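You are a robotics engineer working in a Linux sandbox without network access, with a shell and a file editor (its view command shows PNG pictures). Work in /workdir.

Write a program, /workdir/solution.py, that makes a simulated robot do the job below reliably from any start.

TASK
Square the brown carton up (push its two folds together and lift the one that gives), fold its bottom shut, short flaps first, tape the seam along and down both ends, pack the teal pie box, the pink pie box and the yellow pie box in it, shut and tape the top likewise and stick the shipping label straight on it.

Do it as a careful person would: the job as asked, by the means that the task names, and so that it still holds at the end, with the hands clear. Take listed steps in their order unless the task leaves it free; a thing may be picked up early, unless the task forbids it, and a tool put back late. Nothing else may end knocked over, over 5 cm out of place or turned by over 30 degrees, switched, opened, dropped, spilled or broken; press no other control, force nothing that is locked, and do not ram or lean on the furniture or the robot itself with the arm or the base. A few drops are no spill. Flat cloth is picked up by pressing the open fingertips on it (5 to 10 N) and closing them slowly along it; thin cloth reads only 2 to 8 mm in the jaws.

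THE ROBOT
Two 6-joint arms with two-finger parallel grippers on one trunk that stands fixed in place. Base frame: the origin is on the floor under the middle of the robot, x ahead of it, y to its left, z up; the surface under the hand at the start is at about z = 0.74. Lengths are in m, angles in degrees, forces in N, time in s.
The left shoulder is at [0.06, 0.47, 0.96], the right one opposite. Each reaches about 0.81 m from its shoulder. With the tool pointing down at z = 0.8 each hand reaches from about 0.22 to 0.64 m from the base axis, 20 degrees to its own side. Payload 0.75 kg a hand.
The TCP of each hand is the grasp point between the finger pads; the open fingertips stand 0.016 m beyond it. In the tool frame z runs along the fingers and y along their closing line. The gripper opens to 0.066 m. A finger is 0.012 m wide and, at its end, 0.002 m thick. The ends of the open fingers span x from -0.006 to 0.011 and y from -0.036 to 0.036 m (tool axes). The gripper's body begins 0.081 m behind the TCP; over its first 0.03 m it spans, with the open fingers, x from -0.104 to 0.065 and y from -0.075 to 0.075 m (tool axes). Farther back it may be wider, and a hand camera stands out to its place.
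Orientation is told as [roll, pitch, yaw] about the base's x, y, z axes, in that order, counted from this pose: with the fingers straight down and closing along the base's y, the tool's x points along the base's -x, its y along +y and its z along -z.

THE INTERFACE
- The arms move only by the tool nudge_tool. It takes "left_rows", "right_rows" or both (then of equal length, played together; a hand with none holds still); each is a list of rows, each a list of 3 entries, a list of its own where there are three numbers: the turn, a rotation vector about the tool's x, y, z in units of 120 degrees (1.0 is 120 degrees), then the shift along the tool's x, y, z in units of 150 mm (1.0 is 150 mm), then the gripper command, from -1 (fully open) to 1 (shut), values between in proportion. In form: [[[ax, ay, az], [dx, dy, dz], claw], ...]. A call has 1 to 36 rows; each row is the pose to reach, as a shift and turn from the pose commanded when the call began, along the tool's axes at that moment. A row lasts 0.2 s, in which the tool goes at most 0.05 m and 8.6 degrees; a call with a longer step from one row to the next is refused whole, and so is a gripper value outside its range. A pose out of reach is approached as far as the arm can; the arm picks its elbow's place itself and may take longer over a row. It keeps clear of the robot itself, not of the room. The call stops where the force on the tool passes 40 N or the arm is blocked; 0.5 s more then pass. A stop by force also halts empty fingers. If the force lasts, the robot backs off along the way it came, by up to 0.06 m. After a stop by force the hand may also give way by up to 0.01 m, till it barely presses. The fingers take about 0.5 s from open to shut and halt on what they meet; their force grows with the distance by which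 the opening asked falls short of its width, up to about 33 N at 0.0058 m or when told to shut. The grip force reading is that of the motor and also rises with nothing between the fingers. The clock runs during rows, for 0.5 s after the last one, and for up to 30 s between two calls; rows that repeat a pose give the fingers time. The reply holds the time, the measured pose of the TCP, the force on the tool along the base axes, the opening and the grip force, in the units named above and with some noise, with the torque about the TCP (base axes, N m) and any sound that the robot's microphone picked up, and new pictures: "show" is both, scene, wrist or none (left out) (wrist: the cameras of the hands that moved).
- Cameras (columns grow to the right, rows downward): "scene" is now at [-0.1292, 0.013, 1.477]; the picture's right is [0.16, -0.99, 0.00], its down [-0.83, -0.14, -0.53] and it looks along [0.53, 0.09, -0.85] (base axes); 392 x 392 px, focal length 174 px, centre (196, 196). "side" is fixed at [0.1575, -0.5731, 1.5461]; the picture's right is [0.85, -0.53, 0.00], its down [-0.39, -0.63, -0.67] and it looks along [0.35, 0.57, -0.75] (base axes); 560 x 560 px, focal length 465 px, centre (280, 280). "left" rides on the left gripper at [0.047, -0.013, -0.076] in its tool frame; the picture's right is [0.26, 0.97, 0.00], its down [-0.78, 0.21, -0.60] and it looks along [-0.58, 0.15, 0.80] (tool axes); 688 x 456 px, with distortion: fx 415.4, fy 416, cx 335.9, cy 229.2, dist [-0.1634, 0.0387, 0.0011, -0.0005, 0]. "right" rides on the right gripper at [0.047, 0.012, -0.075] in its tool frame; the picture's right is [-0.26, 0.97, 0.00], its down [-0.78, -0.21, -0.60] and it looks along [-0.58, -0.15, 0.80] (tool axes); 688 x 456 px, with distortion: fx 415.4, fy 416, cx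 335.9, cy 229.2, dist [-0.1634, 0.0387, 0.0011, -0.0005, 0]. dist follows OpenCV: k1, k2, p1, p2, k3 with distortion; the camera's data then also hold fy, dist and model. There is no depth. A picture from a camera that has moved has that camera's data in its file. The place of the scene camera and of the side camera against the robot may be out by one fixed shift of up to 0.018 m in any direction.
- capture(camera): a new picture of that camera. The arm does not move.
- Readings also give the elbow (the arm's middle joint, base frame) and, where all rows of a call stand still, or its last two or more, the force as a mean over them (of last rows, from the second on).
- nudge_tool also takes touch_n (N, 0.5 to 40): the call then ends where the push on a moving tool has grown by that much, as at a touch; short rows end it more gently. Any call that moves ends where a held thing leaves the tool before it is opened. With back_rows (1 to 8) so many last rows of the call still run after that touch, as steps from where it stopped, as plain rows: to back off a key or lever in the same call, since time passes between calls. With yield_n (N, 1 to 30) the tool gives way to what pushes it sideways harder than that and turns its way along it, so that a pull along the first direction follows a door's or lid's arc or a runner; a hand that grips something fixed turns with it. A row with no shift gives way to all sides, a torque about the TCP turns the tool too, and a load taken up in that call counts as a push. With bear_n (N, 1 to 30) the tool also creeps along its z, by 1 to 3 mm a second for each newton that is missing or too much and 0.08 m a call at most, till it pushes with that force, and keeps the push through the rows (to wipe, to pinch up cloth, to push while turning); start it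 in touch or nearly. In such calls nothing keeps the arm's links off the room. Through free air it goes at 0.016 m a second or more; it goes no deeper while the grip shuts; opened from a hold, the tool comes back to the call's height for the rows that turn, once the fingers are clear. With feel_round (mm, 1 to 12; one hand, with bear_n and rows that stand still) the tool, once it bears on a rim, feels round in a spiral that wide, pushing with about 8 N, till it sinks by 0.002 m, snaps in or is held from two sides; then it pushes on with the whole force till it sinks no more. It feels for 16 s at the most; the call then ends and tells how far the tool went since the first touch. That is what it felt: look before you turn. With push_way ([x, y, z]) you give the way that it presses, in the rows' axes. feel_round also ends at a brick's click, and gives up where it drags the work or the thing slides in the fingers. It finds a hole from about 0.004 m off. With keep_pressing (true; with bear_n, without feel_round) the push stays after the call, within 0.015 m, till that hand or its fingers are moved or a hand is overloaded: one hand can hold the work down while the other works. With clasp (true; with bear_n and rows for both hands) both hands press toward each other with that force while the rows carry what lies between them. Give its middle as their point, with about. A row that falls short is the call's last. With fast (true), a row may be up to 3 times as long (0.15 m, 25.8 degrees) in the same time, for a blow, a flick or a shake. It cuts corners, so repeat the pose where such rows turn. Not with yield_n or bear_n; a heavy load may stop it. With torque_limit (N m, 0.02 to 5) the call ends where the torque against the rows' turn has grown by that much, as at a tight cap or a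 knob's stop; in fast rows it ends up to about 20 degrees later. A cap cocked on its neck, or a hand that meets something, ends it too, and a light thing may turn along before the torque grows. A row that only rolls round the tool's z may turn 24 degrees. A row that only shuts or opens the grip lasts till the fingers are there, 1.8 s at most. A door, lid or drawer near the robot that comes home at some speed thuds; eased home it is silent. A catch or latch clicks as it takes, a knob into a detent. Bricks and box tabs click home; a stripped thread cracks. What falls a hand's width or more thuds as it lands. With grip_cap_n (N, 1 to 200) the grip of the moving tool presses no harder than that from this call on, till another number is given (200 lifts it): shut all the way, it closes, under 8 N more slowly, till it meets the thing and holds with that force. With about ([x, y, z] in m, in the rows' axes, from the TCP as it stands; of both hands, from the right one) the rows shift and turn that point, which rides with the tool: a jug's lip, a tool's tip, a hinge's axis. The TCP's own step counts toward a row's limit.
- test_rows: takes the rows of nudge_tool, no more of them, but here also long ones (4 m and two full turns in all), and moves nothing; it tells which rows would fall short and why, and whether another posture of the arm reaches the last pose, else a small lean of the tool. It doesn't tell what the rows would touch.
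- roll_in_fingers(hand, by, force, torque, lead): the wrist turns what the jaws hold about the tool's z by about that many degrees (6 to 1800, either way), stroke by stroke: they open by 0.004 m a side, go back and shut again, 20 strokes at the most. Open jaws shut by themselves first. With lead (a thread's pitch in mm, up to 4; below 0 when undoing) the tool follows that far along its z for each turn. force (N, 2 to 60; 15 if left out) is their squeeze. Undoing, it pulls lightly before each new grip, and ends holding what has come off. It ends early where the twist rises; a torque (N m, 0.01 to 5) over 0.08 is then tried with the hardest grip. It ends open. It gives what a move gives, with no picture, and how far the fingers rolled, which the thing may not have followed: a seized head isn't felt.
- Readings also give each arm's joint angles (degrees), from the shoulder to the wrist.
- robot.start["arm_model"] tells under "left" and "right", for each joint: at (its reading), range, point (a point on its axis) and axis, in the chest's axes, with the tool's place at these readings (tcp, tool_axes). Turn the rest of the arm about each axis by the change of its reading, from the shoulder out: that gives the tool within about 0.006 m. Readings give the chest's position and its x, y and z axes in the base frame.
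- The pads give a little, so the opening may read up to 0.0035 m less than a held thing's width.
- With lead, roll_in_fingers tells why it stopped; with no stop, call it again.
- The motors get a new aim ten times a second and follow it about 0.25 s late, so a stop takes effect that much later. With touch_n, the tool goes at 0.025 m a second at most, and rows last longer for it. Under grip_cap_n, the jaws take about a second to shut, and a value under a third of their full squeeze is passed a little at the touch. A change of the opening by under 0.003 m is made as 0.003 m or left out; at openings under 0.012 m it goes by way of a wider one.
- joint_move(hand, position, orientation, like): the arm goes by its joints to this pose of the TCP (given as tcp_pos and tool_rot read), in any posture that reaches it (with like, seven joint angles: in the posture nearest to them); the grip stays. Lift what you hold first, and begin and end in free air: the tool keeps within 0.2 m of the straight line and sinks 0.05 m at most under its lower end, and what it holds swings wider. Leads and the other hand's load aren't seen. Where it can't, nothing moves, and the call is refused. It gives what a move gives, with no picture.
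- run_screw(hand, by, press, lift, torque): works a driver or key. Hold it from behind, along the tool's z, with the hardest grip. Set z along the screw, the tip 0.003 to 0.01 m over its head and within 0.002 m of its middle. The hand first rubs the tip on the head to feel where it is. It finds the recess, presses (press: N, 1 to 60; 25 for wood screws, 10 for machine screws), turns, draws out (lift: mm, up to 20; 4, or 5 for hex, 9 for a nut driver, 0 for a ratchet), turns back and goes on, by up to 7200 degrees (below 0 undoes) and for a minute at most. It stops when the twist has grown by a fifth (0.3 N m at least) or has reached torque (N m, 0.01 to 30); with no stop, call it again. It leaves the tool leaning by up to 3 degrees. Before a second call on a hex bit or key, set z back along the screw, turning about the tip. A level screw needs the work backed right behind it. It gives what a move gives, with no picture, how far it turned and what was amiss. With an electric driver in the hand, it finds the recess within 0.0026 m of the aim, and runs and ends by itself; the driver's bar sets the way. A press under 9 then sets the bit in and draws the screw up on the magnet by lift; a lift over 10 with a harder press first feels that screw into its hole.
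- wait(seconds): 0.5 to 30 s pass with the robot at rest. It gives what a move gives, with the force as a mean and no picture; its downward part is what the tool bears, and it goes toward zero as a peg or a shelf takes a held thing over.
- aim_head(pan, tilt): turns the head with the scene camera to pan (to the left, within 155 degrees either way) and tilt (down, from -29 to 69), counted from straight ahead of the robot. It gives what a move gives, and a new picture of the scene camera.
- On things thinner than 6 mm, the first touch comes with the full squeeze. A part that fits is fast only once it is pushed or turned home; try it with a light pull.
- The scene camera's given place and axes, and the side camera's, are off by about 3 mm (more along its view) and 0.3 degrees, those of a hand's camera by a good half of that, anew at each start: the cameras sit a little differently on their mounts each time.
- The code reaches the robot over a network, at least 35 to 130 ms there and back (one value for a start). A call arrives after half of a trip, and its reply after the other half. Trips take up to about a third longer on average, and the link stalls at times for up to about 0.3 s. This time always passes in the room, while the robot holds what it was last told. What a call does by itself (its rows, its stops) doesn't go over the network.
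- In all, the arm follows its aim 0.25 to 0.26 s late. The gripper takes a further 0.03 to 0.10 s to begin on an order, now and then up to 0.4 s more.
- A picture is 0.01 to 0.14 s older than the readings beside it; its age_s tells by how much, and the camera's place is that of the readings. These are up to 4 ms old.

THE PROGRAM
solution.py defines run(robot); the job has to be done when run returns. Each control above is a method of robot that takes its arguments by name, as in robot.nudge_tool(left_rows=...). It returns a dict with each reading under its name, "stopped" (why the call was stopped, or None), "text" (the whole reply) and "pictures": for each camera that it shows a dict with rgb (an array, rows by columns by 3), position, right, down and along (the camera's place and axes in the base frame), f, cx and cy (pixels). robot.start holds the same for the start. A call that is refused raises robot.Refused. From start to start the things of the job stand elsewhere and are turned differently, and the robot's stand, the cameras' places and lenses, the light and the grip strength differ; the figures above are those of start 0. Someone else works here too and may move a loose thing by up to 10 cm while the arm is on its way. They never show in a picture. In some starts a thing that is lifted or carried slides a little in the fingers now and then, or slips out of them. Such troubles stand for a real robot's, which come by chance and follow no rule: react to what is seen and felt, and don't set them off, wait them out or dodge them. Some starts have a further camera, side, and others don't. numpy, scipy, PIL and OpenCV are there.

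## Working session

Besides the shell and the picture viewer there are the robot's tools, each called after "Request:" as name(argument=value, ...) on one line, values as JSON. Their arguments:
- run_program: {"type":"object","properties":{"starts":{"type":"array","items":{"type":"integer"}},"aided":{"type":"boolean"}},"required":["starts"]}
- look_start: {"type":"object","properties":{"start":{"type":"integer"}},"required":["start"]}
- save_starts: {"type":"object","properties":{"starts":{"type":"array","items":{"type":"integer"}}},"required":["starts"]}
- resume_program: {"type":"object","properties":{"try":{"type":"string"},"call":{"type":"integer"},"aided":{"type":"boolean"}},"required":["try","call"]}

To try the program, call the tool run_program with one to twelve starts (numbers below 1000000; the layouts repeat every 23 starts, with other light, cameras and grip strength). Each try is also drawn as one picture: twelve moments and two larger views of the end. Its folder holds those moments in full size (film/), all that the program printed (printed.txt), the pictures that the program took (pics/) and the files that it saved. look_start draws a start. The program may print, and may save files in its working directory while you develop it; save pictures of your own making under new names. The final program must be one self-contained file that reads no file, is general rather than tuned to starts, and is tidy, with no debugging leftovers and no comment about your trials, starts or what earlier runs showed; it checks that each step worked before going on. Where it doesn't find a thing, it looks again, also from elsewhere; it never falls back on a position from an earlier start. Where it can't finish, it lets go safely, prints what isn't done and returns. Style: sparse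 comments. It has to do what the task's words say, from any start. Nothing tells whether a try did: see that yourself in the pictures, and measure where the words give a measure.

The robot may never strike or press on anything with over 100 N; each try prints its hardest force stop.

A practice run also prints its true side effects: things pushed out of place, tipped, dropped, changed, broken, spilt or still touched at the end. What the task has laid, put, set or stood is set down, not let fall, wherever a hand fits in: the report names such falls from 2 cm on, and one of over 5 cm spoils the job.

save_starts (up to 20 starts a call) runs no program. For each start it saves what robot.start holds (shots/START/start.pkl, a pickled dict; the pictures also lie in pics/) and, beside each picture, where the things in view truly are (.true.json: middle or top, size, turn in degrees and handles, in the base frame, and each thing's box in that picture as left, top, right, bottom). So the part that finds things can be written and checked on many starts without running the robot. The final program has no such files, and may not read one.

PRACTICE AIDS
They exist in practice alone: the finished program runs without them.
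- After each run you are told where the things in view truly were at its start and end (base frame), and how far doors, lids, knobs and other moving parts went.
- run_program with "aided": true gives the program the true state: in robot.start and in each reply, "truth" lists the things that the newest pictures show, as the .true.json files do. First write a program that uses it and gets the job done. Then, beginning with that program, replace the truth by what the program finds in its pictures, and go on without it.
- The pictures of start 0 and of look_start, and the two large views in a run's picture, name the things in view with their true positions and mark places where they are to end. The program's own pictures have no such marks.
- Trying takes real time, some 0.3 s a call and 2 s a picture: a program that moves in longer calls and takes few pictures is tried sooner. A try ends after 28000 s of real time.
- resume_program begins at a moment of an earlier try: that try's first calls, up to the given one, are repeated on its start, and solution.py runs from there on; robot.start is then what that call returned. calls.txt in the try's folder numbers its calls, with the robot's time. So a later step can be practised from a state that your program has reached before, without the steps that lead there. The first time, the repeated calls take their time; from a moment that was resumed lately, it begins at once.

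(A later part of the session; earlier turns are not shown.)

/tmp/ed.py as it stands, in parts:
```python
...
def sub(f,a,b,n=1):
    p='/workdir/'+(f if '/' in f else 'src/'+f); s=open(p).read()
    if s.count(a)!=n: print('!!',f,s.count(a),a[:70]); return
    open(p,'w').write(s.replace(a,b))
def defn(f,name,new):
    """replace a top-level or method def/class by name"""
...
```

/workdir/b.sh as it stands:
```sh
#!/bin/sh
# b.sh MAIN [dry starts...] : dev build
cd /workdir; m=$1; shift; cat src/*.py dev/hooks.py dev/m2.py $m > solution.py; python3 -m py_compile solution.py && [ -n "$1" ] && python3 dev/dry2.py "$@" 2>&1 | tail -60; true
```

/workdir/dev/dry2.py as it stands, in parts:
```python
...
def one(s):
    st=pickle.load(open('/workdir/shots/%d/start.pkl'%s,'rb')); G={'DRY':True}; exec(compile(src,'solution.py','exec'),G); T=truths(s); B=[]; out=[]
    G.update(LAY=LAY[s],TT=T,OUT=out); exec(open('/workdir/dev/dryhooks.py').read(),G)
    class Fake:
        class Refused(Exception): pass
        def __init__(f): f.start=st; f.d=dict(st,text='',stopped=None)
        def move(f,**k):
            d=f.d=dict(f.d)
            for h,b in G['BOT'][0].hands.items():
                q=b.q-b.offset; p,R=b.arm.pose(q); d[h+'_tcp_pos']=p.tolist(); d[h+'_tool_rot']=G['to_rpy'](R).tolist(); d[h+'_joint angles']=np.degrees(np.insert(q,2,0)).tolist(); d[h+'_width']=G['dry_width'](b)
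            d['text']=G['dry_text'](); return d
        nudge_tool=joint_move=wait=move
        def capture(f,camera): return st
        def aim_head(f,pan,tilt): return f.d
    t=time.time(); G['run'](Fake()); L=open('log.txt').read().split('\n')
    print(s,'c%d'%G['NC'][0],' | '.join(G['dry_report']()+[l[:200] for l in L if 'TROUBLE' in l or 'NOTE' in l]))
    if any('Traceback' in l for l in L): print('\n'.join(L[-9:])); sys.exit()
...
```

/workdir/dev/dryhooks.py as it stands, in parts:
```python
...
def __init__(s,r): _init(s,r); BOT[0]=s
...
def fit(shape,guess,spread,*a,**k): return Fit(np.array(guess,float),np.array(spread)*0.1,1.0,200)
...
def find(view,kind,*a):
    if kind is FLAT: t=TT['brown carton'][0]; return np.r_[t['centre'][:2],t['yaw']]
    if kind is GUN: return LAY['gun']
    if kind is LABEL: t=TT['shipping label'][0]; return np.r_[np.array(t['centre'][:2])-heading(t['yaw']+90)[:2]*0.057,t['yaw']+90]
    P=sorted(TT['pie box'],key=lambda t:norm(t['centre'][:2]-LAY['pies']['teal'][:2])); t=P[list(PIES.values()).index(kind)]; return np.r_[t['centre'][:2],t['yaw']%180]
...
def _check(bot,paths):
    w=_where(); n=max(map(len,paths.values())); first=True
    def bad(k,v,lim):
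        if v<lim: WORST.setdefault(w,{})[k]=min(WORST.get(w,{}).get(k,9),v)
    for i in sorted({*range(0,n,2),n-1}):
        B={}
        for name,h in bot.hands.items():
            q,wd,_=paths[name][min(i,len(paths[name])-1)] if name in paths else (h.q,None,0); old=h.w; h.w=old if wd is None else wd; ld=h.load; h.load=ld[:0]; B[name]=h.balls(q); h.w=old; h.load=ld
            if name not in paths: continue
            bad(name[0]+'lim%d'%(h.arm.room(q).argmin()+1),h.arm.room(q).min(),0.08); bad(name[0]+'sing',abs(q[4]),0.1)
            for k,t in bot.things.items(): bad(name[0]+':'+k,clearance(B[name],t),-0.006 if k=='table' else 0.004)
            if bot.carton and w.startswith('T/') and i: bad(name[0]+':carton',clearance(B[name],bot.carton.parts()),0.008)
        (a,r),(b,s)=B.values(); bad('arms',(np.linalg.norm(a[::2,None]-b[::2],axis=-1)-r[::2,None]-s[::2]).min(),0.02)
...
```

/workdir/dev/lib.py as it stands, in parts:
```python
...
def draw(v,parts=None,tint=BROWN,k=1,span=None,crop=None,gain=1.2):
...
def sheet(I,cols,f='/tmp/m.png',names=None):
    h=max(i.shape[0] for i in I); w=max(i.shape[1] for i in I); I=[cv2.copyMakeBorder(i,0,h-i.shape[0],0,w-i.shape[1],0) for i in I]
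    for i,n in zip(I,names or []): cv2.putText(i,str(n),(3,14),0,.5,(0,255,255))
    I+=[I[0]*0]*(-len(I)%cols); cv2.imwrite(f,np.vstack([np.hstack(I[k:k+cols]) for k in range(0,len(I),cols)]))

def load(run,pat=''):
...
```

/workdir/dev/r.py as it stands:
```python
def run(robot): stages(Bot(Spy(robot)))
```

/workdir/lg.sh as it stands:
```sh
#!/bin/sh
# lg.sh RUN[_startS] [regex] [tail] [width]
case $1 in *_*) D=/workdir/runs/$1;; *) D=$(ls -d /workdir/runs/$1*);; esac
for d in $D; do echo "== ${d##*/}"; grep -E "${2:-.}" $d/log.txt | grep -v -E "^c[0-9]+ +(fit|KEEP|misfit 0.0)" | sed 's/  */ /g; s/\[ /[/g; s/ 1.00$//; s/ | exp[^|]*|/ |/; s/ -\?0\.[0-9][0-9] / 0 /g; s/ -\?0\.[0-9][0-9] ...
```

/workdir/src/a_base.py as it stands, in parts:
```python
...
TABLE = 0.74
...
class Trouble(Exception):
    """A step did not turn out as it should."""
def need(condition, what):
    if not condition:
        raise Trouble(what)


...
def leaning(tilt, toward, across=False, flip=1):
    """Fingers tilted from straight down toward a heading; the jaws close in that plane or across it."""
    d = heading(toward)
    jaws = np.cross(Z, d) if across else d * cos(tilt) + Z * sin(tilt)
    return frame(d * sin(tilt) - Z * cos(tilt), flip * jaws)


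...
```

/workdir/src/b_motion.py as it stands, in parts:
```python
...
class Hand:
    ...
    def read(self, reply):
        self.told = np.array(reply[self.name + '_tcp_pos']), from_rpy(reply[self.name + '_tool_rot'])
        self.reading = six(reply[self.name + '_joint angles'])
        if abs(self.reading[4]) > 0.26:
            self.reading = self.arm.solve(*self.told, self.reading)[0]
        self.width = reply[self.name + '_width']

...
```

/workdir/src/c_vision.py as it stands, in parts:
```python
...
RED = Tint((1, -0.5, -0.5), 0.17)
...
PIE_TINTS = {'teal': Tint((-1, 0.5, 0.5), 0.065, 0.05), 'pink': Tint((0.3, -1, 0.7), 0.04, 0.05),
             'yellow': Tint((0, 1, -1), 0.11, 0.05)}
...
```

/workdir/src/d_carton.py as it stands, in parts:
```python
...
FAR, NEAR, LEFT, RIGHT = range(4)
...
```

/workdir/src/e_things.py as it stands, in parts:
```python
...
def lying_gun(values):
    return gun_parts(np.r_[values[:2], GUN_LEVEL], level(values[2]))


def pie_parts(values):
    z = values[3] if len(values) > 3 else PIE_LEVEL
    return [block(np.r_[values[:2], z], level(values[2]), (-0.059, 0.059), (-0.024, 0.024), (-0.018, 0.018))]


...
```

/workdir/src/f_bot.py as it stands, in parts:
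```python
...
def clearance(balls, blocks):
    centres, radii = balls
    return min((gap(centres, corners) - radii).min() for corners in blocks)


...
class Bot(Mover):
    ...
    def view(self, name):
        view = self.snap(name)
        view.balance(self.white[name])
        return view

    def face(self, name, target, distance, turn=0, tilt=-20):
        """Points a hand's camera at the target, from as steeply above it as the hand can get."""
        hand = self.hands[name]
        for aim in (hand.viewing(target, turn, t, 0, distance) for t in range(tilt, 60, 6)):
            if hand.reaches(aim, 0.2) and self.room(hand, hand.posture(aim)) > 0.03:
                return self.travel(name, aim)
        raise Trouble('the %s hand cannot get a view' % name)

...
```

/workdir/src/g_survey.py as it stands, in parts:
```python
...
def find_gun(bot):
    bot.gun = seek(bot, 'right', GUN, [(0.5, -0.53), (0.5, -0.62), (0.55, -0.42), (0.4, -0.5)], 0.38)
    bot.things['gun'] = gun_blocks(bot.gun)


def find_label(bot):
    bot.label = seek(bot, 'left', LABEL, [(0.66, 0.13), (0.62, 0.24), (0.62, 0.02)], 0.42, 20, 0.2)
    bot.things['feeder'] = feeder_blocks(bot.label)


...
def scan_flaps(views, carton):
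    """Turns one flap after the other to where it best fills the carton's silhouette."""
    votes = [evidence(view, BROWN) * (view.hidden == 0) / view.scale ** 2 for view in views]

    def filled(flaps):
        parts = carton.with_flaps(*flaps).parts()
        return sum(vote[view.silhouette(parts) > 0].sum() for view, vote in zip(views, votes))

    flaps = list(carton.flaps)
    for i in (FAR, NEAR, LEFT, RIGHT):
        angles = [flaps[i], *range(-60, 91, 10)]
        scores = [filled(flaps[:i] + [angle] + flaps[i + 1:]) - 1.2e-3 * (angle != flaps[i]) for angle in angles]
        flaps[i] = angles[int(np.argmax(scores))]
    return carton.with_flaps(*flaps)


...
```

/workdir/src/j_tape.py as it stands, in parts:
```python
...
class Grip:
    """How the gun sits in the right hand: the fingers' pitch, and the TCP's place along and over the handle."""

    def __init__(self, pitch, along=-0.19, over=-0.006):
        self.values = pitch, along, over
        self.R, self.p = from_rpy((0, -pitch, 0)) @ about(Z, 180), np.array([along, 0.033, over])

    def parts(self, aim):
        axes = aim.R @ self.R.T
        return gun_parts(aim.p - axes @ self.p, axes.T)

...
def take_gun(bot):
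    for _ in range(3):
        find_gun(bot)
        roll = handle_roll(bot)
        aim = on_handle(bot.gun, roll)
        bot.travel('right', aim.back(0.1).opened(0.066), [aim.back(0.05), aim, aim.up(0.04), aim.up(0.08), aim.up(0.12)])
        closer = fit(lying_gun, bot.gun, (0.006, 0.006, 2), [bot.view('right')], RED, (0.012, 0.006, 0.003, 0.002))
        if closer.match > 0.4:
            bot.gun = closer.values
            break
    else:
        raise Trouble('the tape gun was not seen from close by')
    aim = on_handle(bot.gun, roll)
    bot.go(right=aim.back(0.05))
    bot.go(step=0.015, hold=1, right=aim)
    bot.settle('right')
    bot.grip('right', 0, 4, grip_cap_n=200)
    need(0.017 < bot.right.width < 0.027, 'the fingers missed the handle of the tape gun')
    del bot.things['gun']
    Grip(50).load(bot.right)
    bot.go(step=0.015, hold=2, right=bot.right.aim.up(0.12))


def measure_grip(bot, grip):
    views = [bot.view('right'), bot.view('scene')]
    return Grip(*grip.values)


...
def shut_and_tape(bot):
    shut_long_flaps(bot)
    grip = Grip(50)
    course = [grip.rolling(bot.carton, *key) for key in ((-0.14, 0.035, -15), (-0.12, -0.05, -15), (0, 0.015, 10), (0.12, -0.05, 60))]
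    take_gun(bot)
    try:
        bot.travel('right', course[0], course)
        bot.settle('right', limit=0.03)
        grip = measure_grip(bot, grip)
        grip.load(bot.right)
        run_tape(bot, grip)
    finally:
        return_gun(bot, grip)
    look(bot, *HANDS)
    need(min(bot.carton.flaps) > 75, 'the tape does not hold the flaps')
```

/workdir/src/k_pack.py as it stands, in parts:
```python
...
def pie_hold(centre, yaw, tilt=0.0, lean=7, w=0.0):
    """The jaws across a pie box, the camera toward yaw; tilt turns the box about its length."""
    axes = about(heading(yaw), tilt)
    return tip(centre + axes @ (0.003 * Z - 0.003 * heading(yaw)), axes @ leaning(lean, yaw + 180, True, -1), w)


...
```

```bash
cd /workdir && cat > /tmp/e.py <<'EOF'
exec(open('/workdir/dev/ed.py').read())
sub('k_pack.py', "leaning(lean, yaw + 180, True, -1), w)", "leaning(lean, yaw + 180, True), w)")
defn('j_tape.py', 'measure_grip', '''
def measure_grip(bot):
    """The gun swings in the fingers as it is lifted; the cameras tell where it has come to rest."""
    views = [bot.view('right'), bot.view('scene')]
    views[0].hidden *= 0
    found = fit(lambda values: Grip(*values).parts(bot.right.now), Grip().values, (8, 0.008, 0.006), views, RED,
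                (0.03, 0.015, 0.008, 0.004, 0.002))
    need(found.match > 0.35 and 35 < found.values[0] < 65, 'the tape gun sits badly in the fingers')
    return Grip(*found.values)
''')
sub('j_tape.py', "def __init__(self, pitch, along=-0.19, over=-0.006):", "def __init__(self, pitch=50, along=-0.187, over=-0.005):")
sub('j_tape.py', "Grip(50)", "Grip()", 2)
sub('j_tape.py', "grip = measure_grip(bot, grip)", "grip = measure_grip(bot)")
defn('g_survey.py', 'seek', '''
def seek(bot, name, kind, spots, tilt=-20, reach=0.26, short=0.0):
    """Looks for a thing with a hand's camera, at one spot after the other or somewhat short of it."""
    for x, y in spots:
        bot.face(name, np.array([x - short, y, TABLE + 0.03]), 0.42, tilt=tilt)
        place = find(bot.view(name), kind, (x, y), reach, bot.carton.parts())
        if place is not None:
            return place
    raise Trouble('the %s was not found' % kind.name)
''')
sub('g_survey.py', "[(0.5, -0.53), (0.5, -0.62), (0.55, -0.42), (0.4, -0.5)], 0.38)", "[(0.5, -0.52), (0.5, -0.62), (0.55, -0.42), (0.42, -0.45)], short=0.08)")
sub('g_survey.py', "(0.62, 0.02)], 0.42, 20, 0.2)", "(0.62, 0.02)], 20, 0.2)")
sub('g_survey.py', "angles = [flaps[i], *range(-60, 91, 10)]", "angles = [flaps[i], *range(0 if carton.inverted or i in (LEFT, RIGHT) else -60, 91, 10)]")
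sub('dev/dryhooks.py', "if bot.carton and w.startswith('T/') and i: bad(name[0]+':carton',clearance(B[name],bot.carton.parts()),0.008)", "if bot.carton and (w.startswith('T/') or 'pie' in w) and i: bad(name[0]+':carton',clearance(B[name],bot.carton.parts()),0.008 if w[0]=='T' else 0.002)")
EOF
python3 /tmp/e.py; export OMP_NUM_THREADS=1; ./b.sh dev/r.py 22 4 12
```

```text
The carton is packed, taped and labelled.
22 c556 T/look:1209 arms 14 | turn_over:1428 arms 16 | shut_long:1621 rshort 12 | take_gun:1706 r:gun -11 | take_pie:1916 l:teal -16 l:pink -16 l:yellow -16 | bend_flap:1876 arms 1 | take_gun:1706b r:gun -11 | stick_lab:2002 l:feeder -2 | stick_lab:2012 rshort 2
The carton is packed, taped and labelled.
4 c565 T/look:1209 arms 15 | turn_over:1428 arms 16 | shut_long:1621 rshort 12 | take_gun:1706 r:gun -11 | take_pie:1916 l:teal -16 l:pink -16 l:yellow -16 | bend_flap:1876 arms 1 | take_gun:1706b r:gun -11 | T/stick_lab:1996 l:carton -1 | stick_lab:1997 llim2 2 | stick_lab:2000 llim2 -68 | stick_lab:2002 llim2 -68 l:feeder -2 | stick_lab:2003 llim2 -51 | stick_lab:2012 rshort 2
The carton is packed, taped and labelled.
12 c566 T/look:1209 arms 15 | turn_over:1428 arms 16 | shut_long:1621 rshort 12 | take_gun:1706 r:gun -11 | take_pie:1901 lshort 6 | take_pie:1914 l:feeder 1 | take_pie:1916 l:teal -16 l:pink -16 l:yellow -16 | bend_flap:1876 arms 1 | take_gun:1706b r:gun -11 | stick_lab:2002 l:feeder -2 | stick_lab:2012 rshort 2
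```

Request:
run_program(starts=[22,1,5,13], aided=true)

```text
start 22: the program ran to its end; ended at 787 s after 447 calls; force stops 0; side effects: none; picture: runs/073_start22/film.png
truly, at the start (base frame, m): brown carton middle [0.465, -0.065, 0.742], turned -90.0 degrees; pie box middle [0.43, 0.125, 0.762], turned 0.0 degrees; brown carton inside top [0.42, -0.065, 0.818], turned -90.0 degrees; pie box middle [0.43, 0.205, 0.762], turned 0.0 degrees; pie box middle [0.43, 0.285, 0.762], turned 0.0 degrees; shipping label middle [0.62, 0.16, 0.815], turned -90.0 degrees; order tray middle [0.43, 0.205, 0.745], turned -90.0 degrees; brown carton left bottom flap middle [0.38, -0.035, 0.748], turned to 0.0 degrees (shut 90.0, open 0.0); brown carton front bottom flap middle [0.376, -0.065, 0.742], turned to 0.0 degrees (shut 90.0, open 0.0); brown carton back bottom flap middle [0.376, -0.215, 0.751], turned to 0.0 degrees (shut 90.0, open 0.0); brown carton left wall middle [0.465, -0.035, 0.748], turned to 2.0 degrees (shut 90.0, open 0.0); brown carton right bottom flap middle [0.38, -0.245, 0.744], turned to -0.0 degrees (shut 90.0, open 0.0); brown carton back wall middle [0.465, -0.215, 0.751], turned to 178.0 degrees (shut 90.0, open 0.0); brown carton right wall middle [0.465, -0.245, 0.744], turned to 2.0 degrees (shut 90.0, open 0.0); label feeder middle [0.646, 0.16, 0.777], turned -90.0 degrees; brown carton left top flap middle [0.55, -0.035, 0.748], turned to 0.0 degrees (shut 90.0, open 0.0)
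truly, at the end (base frame, m): brown carton middle [0.352, -0.124, 0.792], turned 179.0 degrees; pie box middle [0.43, 0.125, 0.762], turned 0.0 degrees; brown carton inside top [0.354, -0.047, 0.748], turned 179.0 degrees; pie box middle [0.43, 0.205, 0.762], turned 0.0 degrees; pie box middle [0.43, 0.285, 0.762], turned 0.0 degrees; shipping label middle [0.62, 0.16, 0.815], turned -90.0 degrees; brown carton front top flap middle [0.351, -0.151, 0.87], turned to -45.6 degrees (shut 90.0, open 0.0); brown carton right top flap middle [0.244, -0.045, 0.877], turned to -0.0 degrees (shut 90.0, open 0.0); brown carton back top flap middle [0.349, 0.029, 0.881], turned to 1.0 degrees (shut 90.0, open 0.0); brown carton left top flap middle [0.457, -0.049, 0.877], turned to 0.0 degrees (shut 90.0, open 0.0); brown carton right wall middle [0.244, -0.044, 0.792], turned to 87.4 degrees (shut 90.0, open 0.0); brown carton back wall middle [0.349, 0.03, 0.792], turned to 92.6 degrees (shut 90.0, open 0.0); order tray middle [0.43, 0.205, 0.745], turned -90.0 degrees; brown carton left wall middle [0.457, -0.049, 0.792], turned to 87.4 degrees (shut 90.0, open 0.0); brown carton front bottom flap middle [0.353, -0.085, 0.742], turned to 90.1 degrees (shut 90.0, open 0.0); brown carton right bottom flap middle [0.282, -0.044, 0.746], turned to 89.8 degrees (shut 90.0, open 0.0)
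truly, parts that move: brown carton left bottom flap turns from 90 (shut) to 0 (open) degrees: 0 at the start, 0 to 121.8 on the way, 89.8 at the end; brown carton front bottom flap turns from 90 (shut) to 0 (open) degrees: 0 at the start, -1.5 to 90.3 on the way, 90.1 at the end; brown carton back bottom flap turns from 90 (shut) to 0 (open) degrees: 0 at the start, -1.7 to 90.3 on the way, 90.1 at the end; brown carton left wall turns from 90 (shut) to 0 (open) degrees: 2 at the start, 2 to 123.4 on the way, 87.4 at the end; brown carton right bottom flap turns from 90 (shut) to 0 (open) degrees: -0 at the start, -0 to 107.8 on the way, 89.8 at the end; brown carton back wall turns from 90 (shut) to 0 (open) degrees: 178 at the start, 56.6 to 178 on the way, 92.6 at the end; brown carton right wall turns from 90 (shut) to 0 (open) degrees: 2 at the start, 2 to 123.4 on the way, 87.4 at the end; brown carton left top flap turns from 90 (shut) to 0 (open) degrees: 0 at the start, 0 to 0 on the way, 0 at the end
Trouble: the teal pie box was not seen from close by.
Trouble: the teal pie box was not seen from close by.
Trouble: the teal pie box was not seen from close by.
Trouble: the teal pie box was not seen from close by.

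start 1: the program ran to its end; ended at 839 s after 498 calls; force stops 0; side effects: none; picture: runs/073_start1/film.png
truly, at the start (base frame, m): brown carton middle [0.462, -0.149, 0.742], turned -88.0 degrees; pie box middle [0.403, 0.121, 0.762], turned -16.0 degrees; brown carton inside top [0.418, -0.151, 0.818], turned -88.0 degrees; pie box middle [0.425, 0.198, 0.762], turned -16.0 degrees; pie box middle [0.447, 0.275, 0.762], turned -16.0 degrees; shipping label middle [0.663, 0.133, 0.815], turned -123.0 degrees; brown carton left bottom flap middle [0.376, -0.122, 0.748], turned to 0.0 degrees (shut 90.0, open 0.0); brown carton front bottom flap middle [0.373, -0.153, 0.742], turned to 0.0 degrees (shut 90.0, open 0.0); order tray middle [0.425, 0.198, 0.745], turned -106.0 degrees; brown carton left wall middle [0.461, -0.119, 0.748], turned to 2.0 degrees (shut 90.0, open 0.0); brown carton left top flap middle [0.546, -0.115, 0.748], turned to 0.0 degrees (shut 90.0, open 0.0); brown carton back bottom flap middle [0.38, -0.302, 0.751], turned to 0.0 degrees (shut 90.0, open 0.0); brown carton front top flap middle [0.551, -0.145, 0.742], turned to 0.0 degrees (shut 90.0, open 0.0); brown carton back wall middle [0.468, -0.299, 0.751], turned to 178.0 degrees (shut 90.0, open 0.0); brown carton right bottom flap middle [0.385, -0.332, 0.744], turned to -0.0 degrees (shut 90.0, open 0.0); brown carton right wall middle [0.47, -0.329, 0.744], turned to 2.0 degrees (shut 90.0, open 0.0)
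truly, at the end (base frame, m): brown carton middle [0.353, -0.123, 0.792], turned 179.0 degrees; pie box middle [0.403, 0.121, 0.762], turned -16.0 degrees; brown carton inside top [0.354, -0.046, 0.748], turned 179.0 degrees; pie box middle [0.425, 0.198, 0.762], turned -16.0 degrees; pie box middle [0.447, 0.275, 0.762], turned -16.0 degrees; shipping label middle [0.663, 0.133, 0.815], turned -123.0 degrees; brown carton front top flap middle [0.353, -0.15, 0.87], turned to -45.5 degrees (shut 90.0, open 0.0); brown carton right top flap middle [0.244, -0.045, 0.877], turned to -0.0 degrees (shut 90.0, open 0.0); brown carton back top flap middle [0.348, 0.03, 0.881], turned to 1.4 degrees (shut 90.0, open 0.0); brown carton left top flap middle [0.457, -0.047, 0.877], turned to 0.0 degrees (shut 90.0, open 0.0); brown carton right wall middle [0.244, -0.045, 0.792], turned to 87.4 degrees (shut 90.0, open 0.0); brown carton back wall middle [0.348, 0.031, 0.792], turned to 92.6 degrees (shut 90.0, open 0.0); order tray middle [0.425, 0.198, 0.745], turned -106.0 degrees; brown carton left wall middle [0.457, -0.047, 0.792], turned to 87.4 degrees (shut 90.0, open 0.0); brown carton front bottom flap middle [0.353, -0.085, 0.742], turned to 90.1 degrees (shut 90.0, open 0.0); brown carton right bottom flap middle [0.282, -0.044, 0.746], turned to 89.8 degrees (shut 90.0, open 0.0)
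truly, parts that move: brown carton left bottom flap turns from 90 (shut) to 0 (open) degrees: 0 at the start, 0 to 120.7 on the way, 89.8 at the end; brown carton front bottom flap turns from 90 (shut) to 0 (open) degrees: 0 at the start, -1.7 to 90.3 on the way, 90.1 at the end; brown carton left wall turns from 90 (shut) to 0 (open) degrees: 2 at the start, 2 to 125.1 on the way, 87.4 at the end; brown carton left top flap turns from 90 (shut) to 0 (open) degrees: 0 at the start, 0 to 0 on the way, 0 at the end; brown carton back bottom flap turns from 90 (shut) to 0 (open) degrees: 0 at the start, -1.7 to 90.3 on the way, 90.1 at the end; brown carton front top flap turns from 90 (shut) to 0 (open) degrees: 0 at the start, -50.3 to 2 on the way, -45.5 at the end; brown carton back wall turns from 90 (shut) to 0 (open) degrees: 178 at the start, 54.9 to 178 on the way, 92.6 at the end; brown carton right bottom flap turns from 90 (shut) to 0 (open) degrees: -0 at the start, -0 to 108.5 on the way, 89.8 at the end
Trouble: the tape gun sits badly in the fingers.
Trouble: the teal pie box was not seen from close by.
Trouble: the teal pie box was not seen from close by.
Trouble: the teal pie box was not seen from close by.

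start 5: the program ran to its end; ended at 642 s after 374 calls; force stops 0; side effects: order carton back bottom is still touched; order carton front bottom is still touched; picture: runs/073_start5/film.png
truly, at the start (base frame, m): brown carton middle [0.471, -0.101, 0.742], turned -105.0 degrees; pie box middle [0.438, 0.197, 0.762], turned 1.0 degrees; brown carton inside top [0.427, -0.089, 0.818], turned -105.0 degrees; pie box middle [0.436, 0.277, 0.762], turned 1.0 degrees; pie box middle [0.435, 0.357, 0.762], turned 1.0 degrees; shipping label middle [0.654, 0.136, 0.815], turned -79.0 degrees; brown carton left bottom flap middle [0.396, -0.05, 0.748], turned to 0.0 degrees (shut 90.0, open 0.0); brown carton front bottom flap middle [0.385, -0.078, 0.742], turned to 0.0 degrees (shut 90.0, open 0.0); brown carton left wall middle [0.478, -0.072, 0.748], turned to 2.0 degrees (shut 90.0, open 0.0); brown carton back bottom flap middle [0.346, -0.223, 0.751], turned to 0.0 degrees (shut 90.0, open 0.0); order tray middle [0.436, 0.277, 0.745], turned -89.0 degrees; brown carton back wall middle [0.432, -0.246, 0.751], turned to 178.0 degrees (shut 90.0, open 0.0); brown carton left top flap middle [0.56, -0.093, 0.748], turned to 0.0 degrees (shut 90.0, open 0.0); brown carton front top flap middle [0.556, -0.124, 0.742], turned to 0.0 degrees (shut 90.0, open 0.0); brown carton back top flap middle [0.518, -0.268, 0.751], turned to 0.0 degrees (shut 90.0, open 0.0); label feeder middle [0.68, 0.141, 0.777], turned -79.0 degrees
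truly, at the end (base frame, m): brown carton middle [0.354, -0.175, 0.866], turned -29.0 degrees; pie box middle [0.438, 0.197, 0.762], turned 1.0 degrees; brown carton inside top [0.392, -0.108, 0.911], turned -29.0 degrees; pie box middle [0.436, 0.277, 0.762], turned 1.0 degrees; pie box middle [0.435, 0.357, 0.762], turned 1.0 degrees; shipping label middle [0.654, 0.136, 0.815], turned -79.0 degrees; brown carton left bottom flap middle [0.334, -0.077, 0.913], turned to 90.0 degrees (shut 90.0, open 0.0); brown carton back bottom flap middle [0.416, -0.078, 0.917], turned to 90.3 degrees (shut 90.0, open 0.0); brown carton front bottom flap middle [0.373, -0.142, 0.917], turned to 90.3 degrees (shut 90.0, open 0.0); brown carton left wall middle [0.302, -0.057, 0.866], turned to 87.4 degrees (shut 90.0, open 0.0); brown carton back wall middle [0.435, -0.044, 0.866], turned to 92.6 degrees (shut 90.0, open 0.0); brown carton right bottom flap middle [0.455, -0.142, 0.913], turned to 90.0 degrees (shut 90.0, open 0.0); red tape gun middle [0.52, -0.477, 0.773], turned -10.0 degrees; tool tray middle [0.521, -0.478, 0.745], turned -100.0 degrees; brown carton left top flap middle [0.302, -0.057, 0.782], turned to 0.1 degrees (shut 90.0, open 0.0); brown carton right wall middle [0.488, -0.162, 0.866], turned to 87.4 degrees (shut 90.0, open 0.0)
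truly, parts that move: brown carton left bottom flap turns from 90 (shut) to 0 (open) degrees: 0 at the start, 0 to 120.4 on the way, 90 at the end; brown carton front bottom flap turns from 90 (shut) to 0 (open) degrees: 0 at the start, -1.6 to 90.3 on the way, 90.3 at the end; brown carton left wall turns from 90 (shut) to 0 (open) degrees: 2 at the start, 2 to 125.4 on the way, 87.4 at the end; brown carton back bottom flap turns from 90 (shut) to 0 (open) degrees: 0 at the start, -11.4 to 90.3 on the way, 90.3 at the end; brown carton back wall turns from 90 (shut) to 0 (open) degrees: 178 at the start, 54.6 to 178 on the way, 92.6 at the end; brown carton left top flap turns from 90 (shut) to 0 (open) degrees: 0 at the start, 0 to 0.1 on the way, 0.1 at the end; brown carton front top flap turns from 90 (shut) to 0 (open) degrees: 0 at the start, -5 to 1.6 on the way, 1.6 at the end; brown carton back top flap turns from 90 (shut) to 0 (open) degrees: 0 at the start, -0.4 to 4.4 on the way, 0.7 at the end
Trouble: a hand met something on its way.
Trouble: a short flap did not stay folded.
Trouble: the tape gun was not seen from close by.
Trouble: the tape gun was not seen from close by.

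start 13: the program ran to its end; ended at 633 s after 363 calls; force stops 0; side effects: none; picture: runs/073_start13/film.png
truly, at the start (base frame, m): brown carton middle [0.451, -0.072, 0.742], turned -96.0 degrees; pie box middle [0.461, 0.123, 0.762], turned -3.0 degrees; brown carton inside top [0.406, -0.067, 0.818], turned -96.0 degrees; pie box middle [0.465, 0.203, 0.762], turned -3.0 degrees; pie box middle [0.469, 0.283, 0.762], turned -3.0 degrees; shipping label middle [0.66, 0.127, 0.815], turned -89.0 degrees; brown carton left bottom flap middle [0.369, -0.033, 0.748], turned to 0.0 degrees (shut 90.0, open 0.0); brown carton front bottom flap middle [0.362, -0.062, 0.742], turned to 0.0 degrees (shut 90.0, open 0.0); brown carton back bottom flap middle [0.346, -0.211, 0.751], turned to 0.0 degrees (shut 90.0, open 0.0); order tray middle [0.465, 0.203, 0.745], turned -93.0 degrees; brown carton left wall middle [0.454, -0.042, 0.748], turned to 2.0 degrees (shut 90.0, open 0.0); brown carton back wall middle [0.434, -0.221, 0.751], turned to 178.0 degrees (shut 90.0, open 0.0); brown carton left top flap middle [0.538, -0.051, 0.748], turned to 0.0 degrees (shut 90.0, open 0.0); brown carton front top flap middle [0.539, -0.081, 0.742], turned to 0.0 degrees (shut 90.0, open 0.0); brown carton back top flap middle [0.523, -0.23, 0.751], turned to 0.0 degrees (shut 90.0, open 0.0)
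truly, at the end (base frame, m): brown carton middle [0.381, -0.17, 0.866], turned -33.0 degrees; pie box middle [0.461, 0.123, 0.762], turned -3.0 degrees; pie box middle [0.465, 0.203, 0.762], turned -3.0 degrees; pie box middle [0.469, 0.283, 0.762], turned -3.0 degrees; shipping label middle [0.66, 0.127, 0.815], turned -89.0 degrees; brown carton front bottom flap middle [0.398, -0.145, 0.94], turned to 52.7 degrees (shut 90.0, open 0.0); brown carton left bottom flap middle [0.367, -0.071, 0.914], turned to 88.7 degrees (shut 90.0, open 0.0); brown carton back bottom flap middle [0.453, -0.07, 0.94], turned to 52.6 degrees (shut 90.0, open 0.0); brown carton left wall middle [0.336, -0.049, 0.866], turned to 87.7 degrees (shut 90.0, open 0.0); brown carton right bottom flap middle [0.484, -0.144, 0.914], turned to 88.7 degrees (shut 90.0, open 0.0); brown carton back wall middle [0.47, -0.044, 0.866], turned to 92.3 degrees (shut 90.0, open 0.0); brown carton right wall middle [0.515, -0.165, 0.866], turned to 87.7 degrees (shut 90.0, open 0.0); brown carton left top flap middle [0.336, -0.049, 0.782], turned to -0.0 degrees (shut 90.0, open 0.0); brown carton front top flap middle [0.382, -0.169, 0.778], turned to 1.4 degrees (shut 90.0, open 0.0); brown carton back top flap middle [0.47, -0.045, 0.778], turned to 0.1 degrees (shut 90.0, open 0.0); brown carton right top flap middle [0.515, -0.166, 0.782], turned to 0.0 degrees (shut 90.0, open 0.0)
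truly, parts that move: brown carton left bottom flap turns from 90 (shut) to 0 (open) degrees: 0 at the start, 0 to 131.7 on the way, 88.7 at the end; brown carton front bottom flap turns from 90 (shut) to 0 (open) degrees: 0 at the start, -2.1 to 90.3 on the way, 52.7 at the end; brown carton back bottom flap turns from 90 (shut) to 0 (open) degrees: 0 at the start, -1.6 to 90.3 on the way, 52.6 at the end; brown carton left wall turns from 90 (shut) to 0 (open) degrees: 2 at the start, 2 to 124 on the way, 87.7 at the end; brown carton back wall turns from 90 (shut) to 0 (open) degrees: 178 at the start, 56 to 178 on the way, 92.3 at the end; brown carton left top flap turns from 90 (shut) to 0 (open) degrees: 0 at the start, 0 to 0 on the way, -0 at the end; brown carton front top flap turns from 90 (shut) to 0 (open) degrees: 0 at the start, -5.2 to 2.1 on the way, 1.4 at the end; brown carton back top flap turns from 90 (shut) to 0 (open) degrees: 0 at the start, -0.1 to 4 on the way, 0.1 at the end
Trouble: the tape gun sits badly in the fingers.
Trouble: the tape gun sits badly in the fingers.
Trouble: the fingers missed the flap.
Trouble: the right hand cannot reach its place.
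```

```bash
cd /workdir; ./lg.sh 073 'TROUBLE|vacated|find (tape|teal)|FIT r|STOP' 16 150
```

```text
== 073_start1
c457 find teal pie box 406 115 165 m0.63 | err 3 -6 0.72
c462 find teal pie box None m1.00 | err None
c464 find teal pie box 405 115 165 m0.66 | err 2 -6 0.67
c466 find teal pie box None m1.00 | err None
c468 find teal pie box 406 116 165 m0.65 | err 3 -5 0.68
c470 find teal pie box None m1.00 | err None
c472 find teal pie box 406 115 165 m0.65 | err 3 -6 0.66
c472 TROUBLE pack_pies the teal pie box was not seen from close by [1953, 1927, 1910]
c481 find teal pie box 406 115 165 m0.64 | err 3 -6 0.57
c486 find teal pie box None m1.00 | err None
c488 find teal pie box 405 116 165 m0.64 | err 2 -5 0.58
c490 find teal pie box None m1.00 | err None
c492 find teal pie box 406 116 165 m0.64 | err 3 -5 0.76
c494 find teal pie box None m1.00 | err None
c496 find teal pie box 406 116 165 m0.65 | err 3 -5 0.74
c496 TROUBLE pack_pies the teal pie box was not seen from close by [1953, 1927, 1910]
== 073_start13
c53 find tape gun 705 -488 10 m0.49 | err 11 -4 -0.70
c55 find teal pie box 476 120 -4 m0.55 | err 15 -3 -1
c245 find tape gun 703 -489 10 m0.45 | err None
c247 FIT r [0.7038 -0.4869 10.451 ] sd [0.0011 0.0009 0.1284] m0.50 n 30 0.0s
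c258 FIT rs [30.475 -0.183 -0.0009] sd [0.4748 0.0008 0.0007] m0.51 n 72 0.1s
c265 TROUBLE shut_tape the tape gun sits badly in the fingers [1789, 1719]
c310 find tape gun 702 -484 11 m0.38 | err None
c312 FIT r [0.7006 -0.4828 11.4064] sd [0.0011 0.0008 0.1258] m0.55 n 34 0.0s
c323 FIT rs [29.9999 -0.1823 -0.0024] sd [0.5041 0.0008 0.0008] m0.48 n 68 0.1s
c330 TROUBLE shut_tape the tape gun sits badly in the fingers [1789, 1719]
c351 TROUBLE shut_tape the fingers missed the flap [1782, 1611, 1393]
c361 TROUBLE bring_to_work the right hand cannot reach its place [1581, 1476, 1386]
== 073_start22
c406 find teal pie box 433 119 0 m0.50 | err 3 -6 0.76
c411 find teal pie box None m0.91 | err None
c413 find teal pie box 433 119 0 m0.50 | err 3 -6 0.80
c415 find teal pie box None m1.00 | err None
c417 find teal pie box 433 119 0 m0.50 | err 3 -6 0.79
c419 find teal pie box None m1.00 | err None
c421 find teal pie box 433 119 0 m0.50 | err 3 -6 0.77
c421 TROUBLE pack_pies the teal pie box was not seen from close by [1953, 1927, 1910]
c430 find teal pie box 433 119 0 m0.50 | err 3 -6 0.67
c435 find teal pie box None m0.91 | err None
c437 find teal pie box 433 119 0 m0.50 | err 3 -6 0.79
c439 find teal pie box None m1.00 | err None
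c441 find teal pie box 433 119 0 m0.50 | err 3 -6 0.86
c443 find teal pie box None m0.91 | err None
c445 find teal pie box 433 119 0 m0.50 | err 3 -6 0.81
c445 TROUBLE pack_pies the teal pie box was not seen from close by [1953, 1927, 1910]
== 073_start5
c177 TROUBLE bottom_shorts a hand met something on its way [1545, 1517, 1391]
c210 TROUBLE bottom_shorts a short flap did not stay folded [1546]
c310 find tape gun 659 -550 -9 m0.59 | err None
c312 FIT r [0.6577 -0.5512 -9.7644] sd [0.0009 0.001 0.1704] m0.17 n 11 0.0s
c314 find tape gun 659 -550 -9 m0.58 | err 7 1 0.54
c316 FIT r [0.6574 -0.5513 -9.8312] sd [0.0009 0.001 0.1687] m0.30 n 19 0.0s
c318 find tape gun 659 -550 -9 m0.59 | err 8 1 0.52
c320 FIT r [0.6577 -0.5517 -9.8858] sd [0.0009 0.001 0.1662] m0.31 n 20 0.0s
c320 TROUBLE shut_tape the tape gun was not seen from close by [1785, 1701]
c362 find tape gun 659 -550 -9 m0.56 | err None
c364 FIT r [0.6572 -0.5523 -10.0704] sd [0.0009 0.001 0.1568] m0.30 n 19 0.0s
c366 find tape gun 659 -550 -9 m0.55 | err 7 1 0.50
c368 FIT r [0.6575 -0.5513 -9.853 ] sd [0.0009 0.001 0.1659] m0.33 n 21 0.0s
c370 find tape gun 659 -550 -9 m0.59 | err 7 1 0.57
c372 FIT r [0.6574 -0.5511 -9.776 ] sd [0.0009 0.001 0.1656] m0.33 n 21 0.0s
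c372 TROUBLE shut_tape the tape gun was not seen from close by [1785, 1701]
```

```bash
cd /workdir && cat > /tmp/t.py <<'EOF'
exec(open('/workdir/dev/lib.py').read())
I=[];N=[]
v=load('073_start22','0411')[0]; I.append(draw(v,pie_parts((.43,.125,0)),PIE_TINTS['teal'])); N.append(v.file)
v=load('073_start22','0413')[0]; I.append(draw(v,pie_parts((.433,.119,0)),PIE_TINTS['teal'])); N.append(v.file)
v=load('073_start5','0310')[0]; I.append(draw(v,lying_gun((.659,-.550,-9)),RED)); N.append(v.file)
v=load('073_start5','0312')[0]; I.append(draw(v,lying_gun((.6577,-.5512,-9.76)),RED)); N.append(v.file)
sheet(I,2,names=N)
EOF
python3 /tmp/t.py; ./lg.sh 073_start5 'look|TROUBLE' 14 170;  ./lg.sh 073_start13 'look|find (l|t)' 18 170
```

```text
== 073_start5
c187 look bottom_shorts s0.81 | got 400 -147 91 87 0 14 65 0 | true 395 -148 92 87 0 0 62 -0
c210 look bottom_shorts s-1.17,0.53,0.71,0.57,0.73,0.50,0.71,0.15,0.70,-0.08,-0.00 | got 352 -242 72 87 0 0 40 0 | true 347 -242 72 87 0 0 61 1
c210 TROUBLE bottom_shorts a short flap did not stay folded [1546]
c217 look bottom_shorts s0.78 | got 352 -241 72 87 0 0 46 0 | true 347 -242 72 87 0 0 61 1
c230 look bottom_shorts s0.83 | got 406 -126 90 87 0 -1 48 0 | true 400 -127 89 87 0 0 61 1
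c251 look bottom_shorts s0.80,0.82 | got 410 -123 92 87 0 -1 50 78 | true 405 -126 92 87 -1 0 61 51
c270 look bring_to_work s0.77 | got 401 -114 150 86 0 0 50 75 | true 394 -114 149 86 -1 -2 61 51
c293 look shut_tape s0.72 | got 399 -112 150 88 94 3 89 88 | true 394 -111 150 87 90 -2 90 90
c308 look shut_tape s0.88 | got 399 -110 150 87 92 89 90 89 | true 393 -112 150 87 90 90 90 90
c320 TROUBLE shut_tape the tape gun was not seen from close by [1785, 1701]
c330 look shut_tape s0.73,0.80 | got 399 -110 150 87 53 51 90 88 | true 391 -111 149 88 53 53 89 89
c346 look shut_tape s0.82 | got 406 -111 151 87 95 54 89 89 | true 396 -108 151 87 90 52 90 90
c360 look shut_tape s0.83 | got 401 -109 150 87 92 88 90 90 | true 395 -109 151 87 90 90 90 90
c372 TROUBLE shut_tape the tape gun was not seen from close by [1785, 1701]
== 073_start13
c57 find label 613 126 1 m0.92 | err 10 -0 0.00
c72 look square_up s0.94 | got 489 -73 -92 2 | true 477 -70 -92 2
c102 look square_up s0.88 | got 496 -72 -95 61 | true 483 -70 -94 61
c109 look square_up s0.76 | got 492 -146 -94 46 | true 480 -144 -94 46
c129 look square_up s0.83 | got 494 -145 -93 75 | true 482 -142 -93 75
c144 look turn_over s0.69,0.69 | got 437 -127 90 75 0 -1 0 0 | true 428 -126 90 75 0 0 0 0.30
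c170 look bottom_shorts s0.80 | got 428 -134 91 88 1 -1 66 0 | true 416 -131 91 87 -0 0 69 0.30
c190 look bottom_shorts s0.72,0.72 | got 435 -132 93 87 1 -2 66 36 | true 422 -131 93 87 0 0 67 51
c205 look bring_to_work s0.61,0.68 | got 403 -118 149 86 0 0 69 60 | true 389 -116 150 86 0 -2 67 51
c227 look shut_tape s0.60,0.60,-0.20,0.55,0.58,0.57,0.60,0.36,0.60,0.54,0.60 | got 403 -118 150 88 92 3 88 85 | true 392 -114 150 87 90 -2 90 90
c243 look shut_tape s0.73 | got 403 -116 149 88 91 88 90 90 | true 391 -115 149 87 90 90 90 90
c245 find tape gun 703 -489 10 m0.45 | err None
c276 look shut_tape s0.56,0.65 | got 406 -118 149 87 53 65 90 88 | true 390 -116 149 88 53 53 89 89
c294 look shut_tape s0.65 | got 410 -118 150 87 93 53 89 88 | true 394 -114 150 87 90 52 90 90
c308 look shut_tape s0.73 | got 405 -117 150 87 92 88 90 90 | true 393 -116 150 87 90 90 90 90
c310 find tape gun 702 -484 11 m0.38 | err None
c341 look shut_tape s0.61,0.65 | got 403 -120 148 87 77 67 90 88 | true 388 -118 148 88 53 53 89 89
c361 look shut_tape s0.67,0.72 | got 439 -108 147 87 52 51 90 87 | true 426 -107 147 88 53 53 89 89
```

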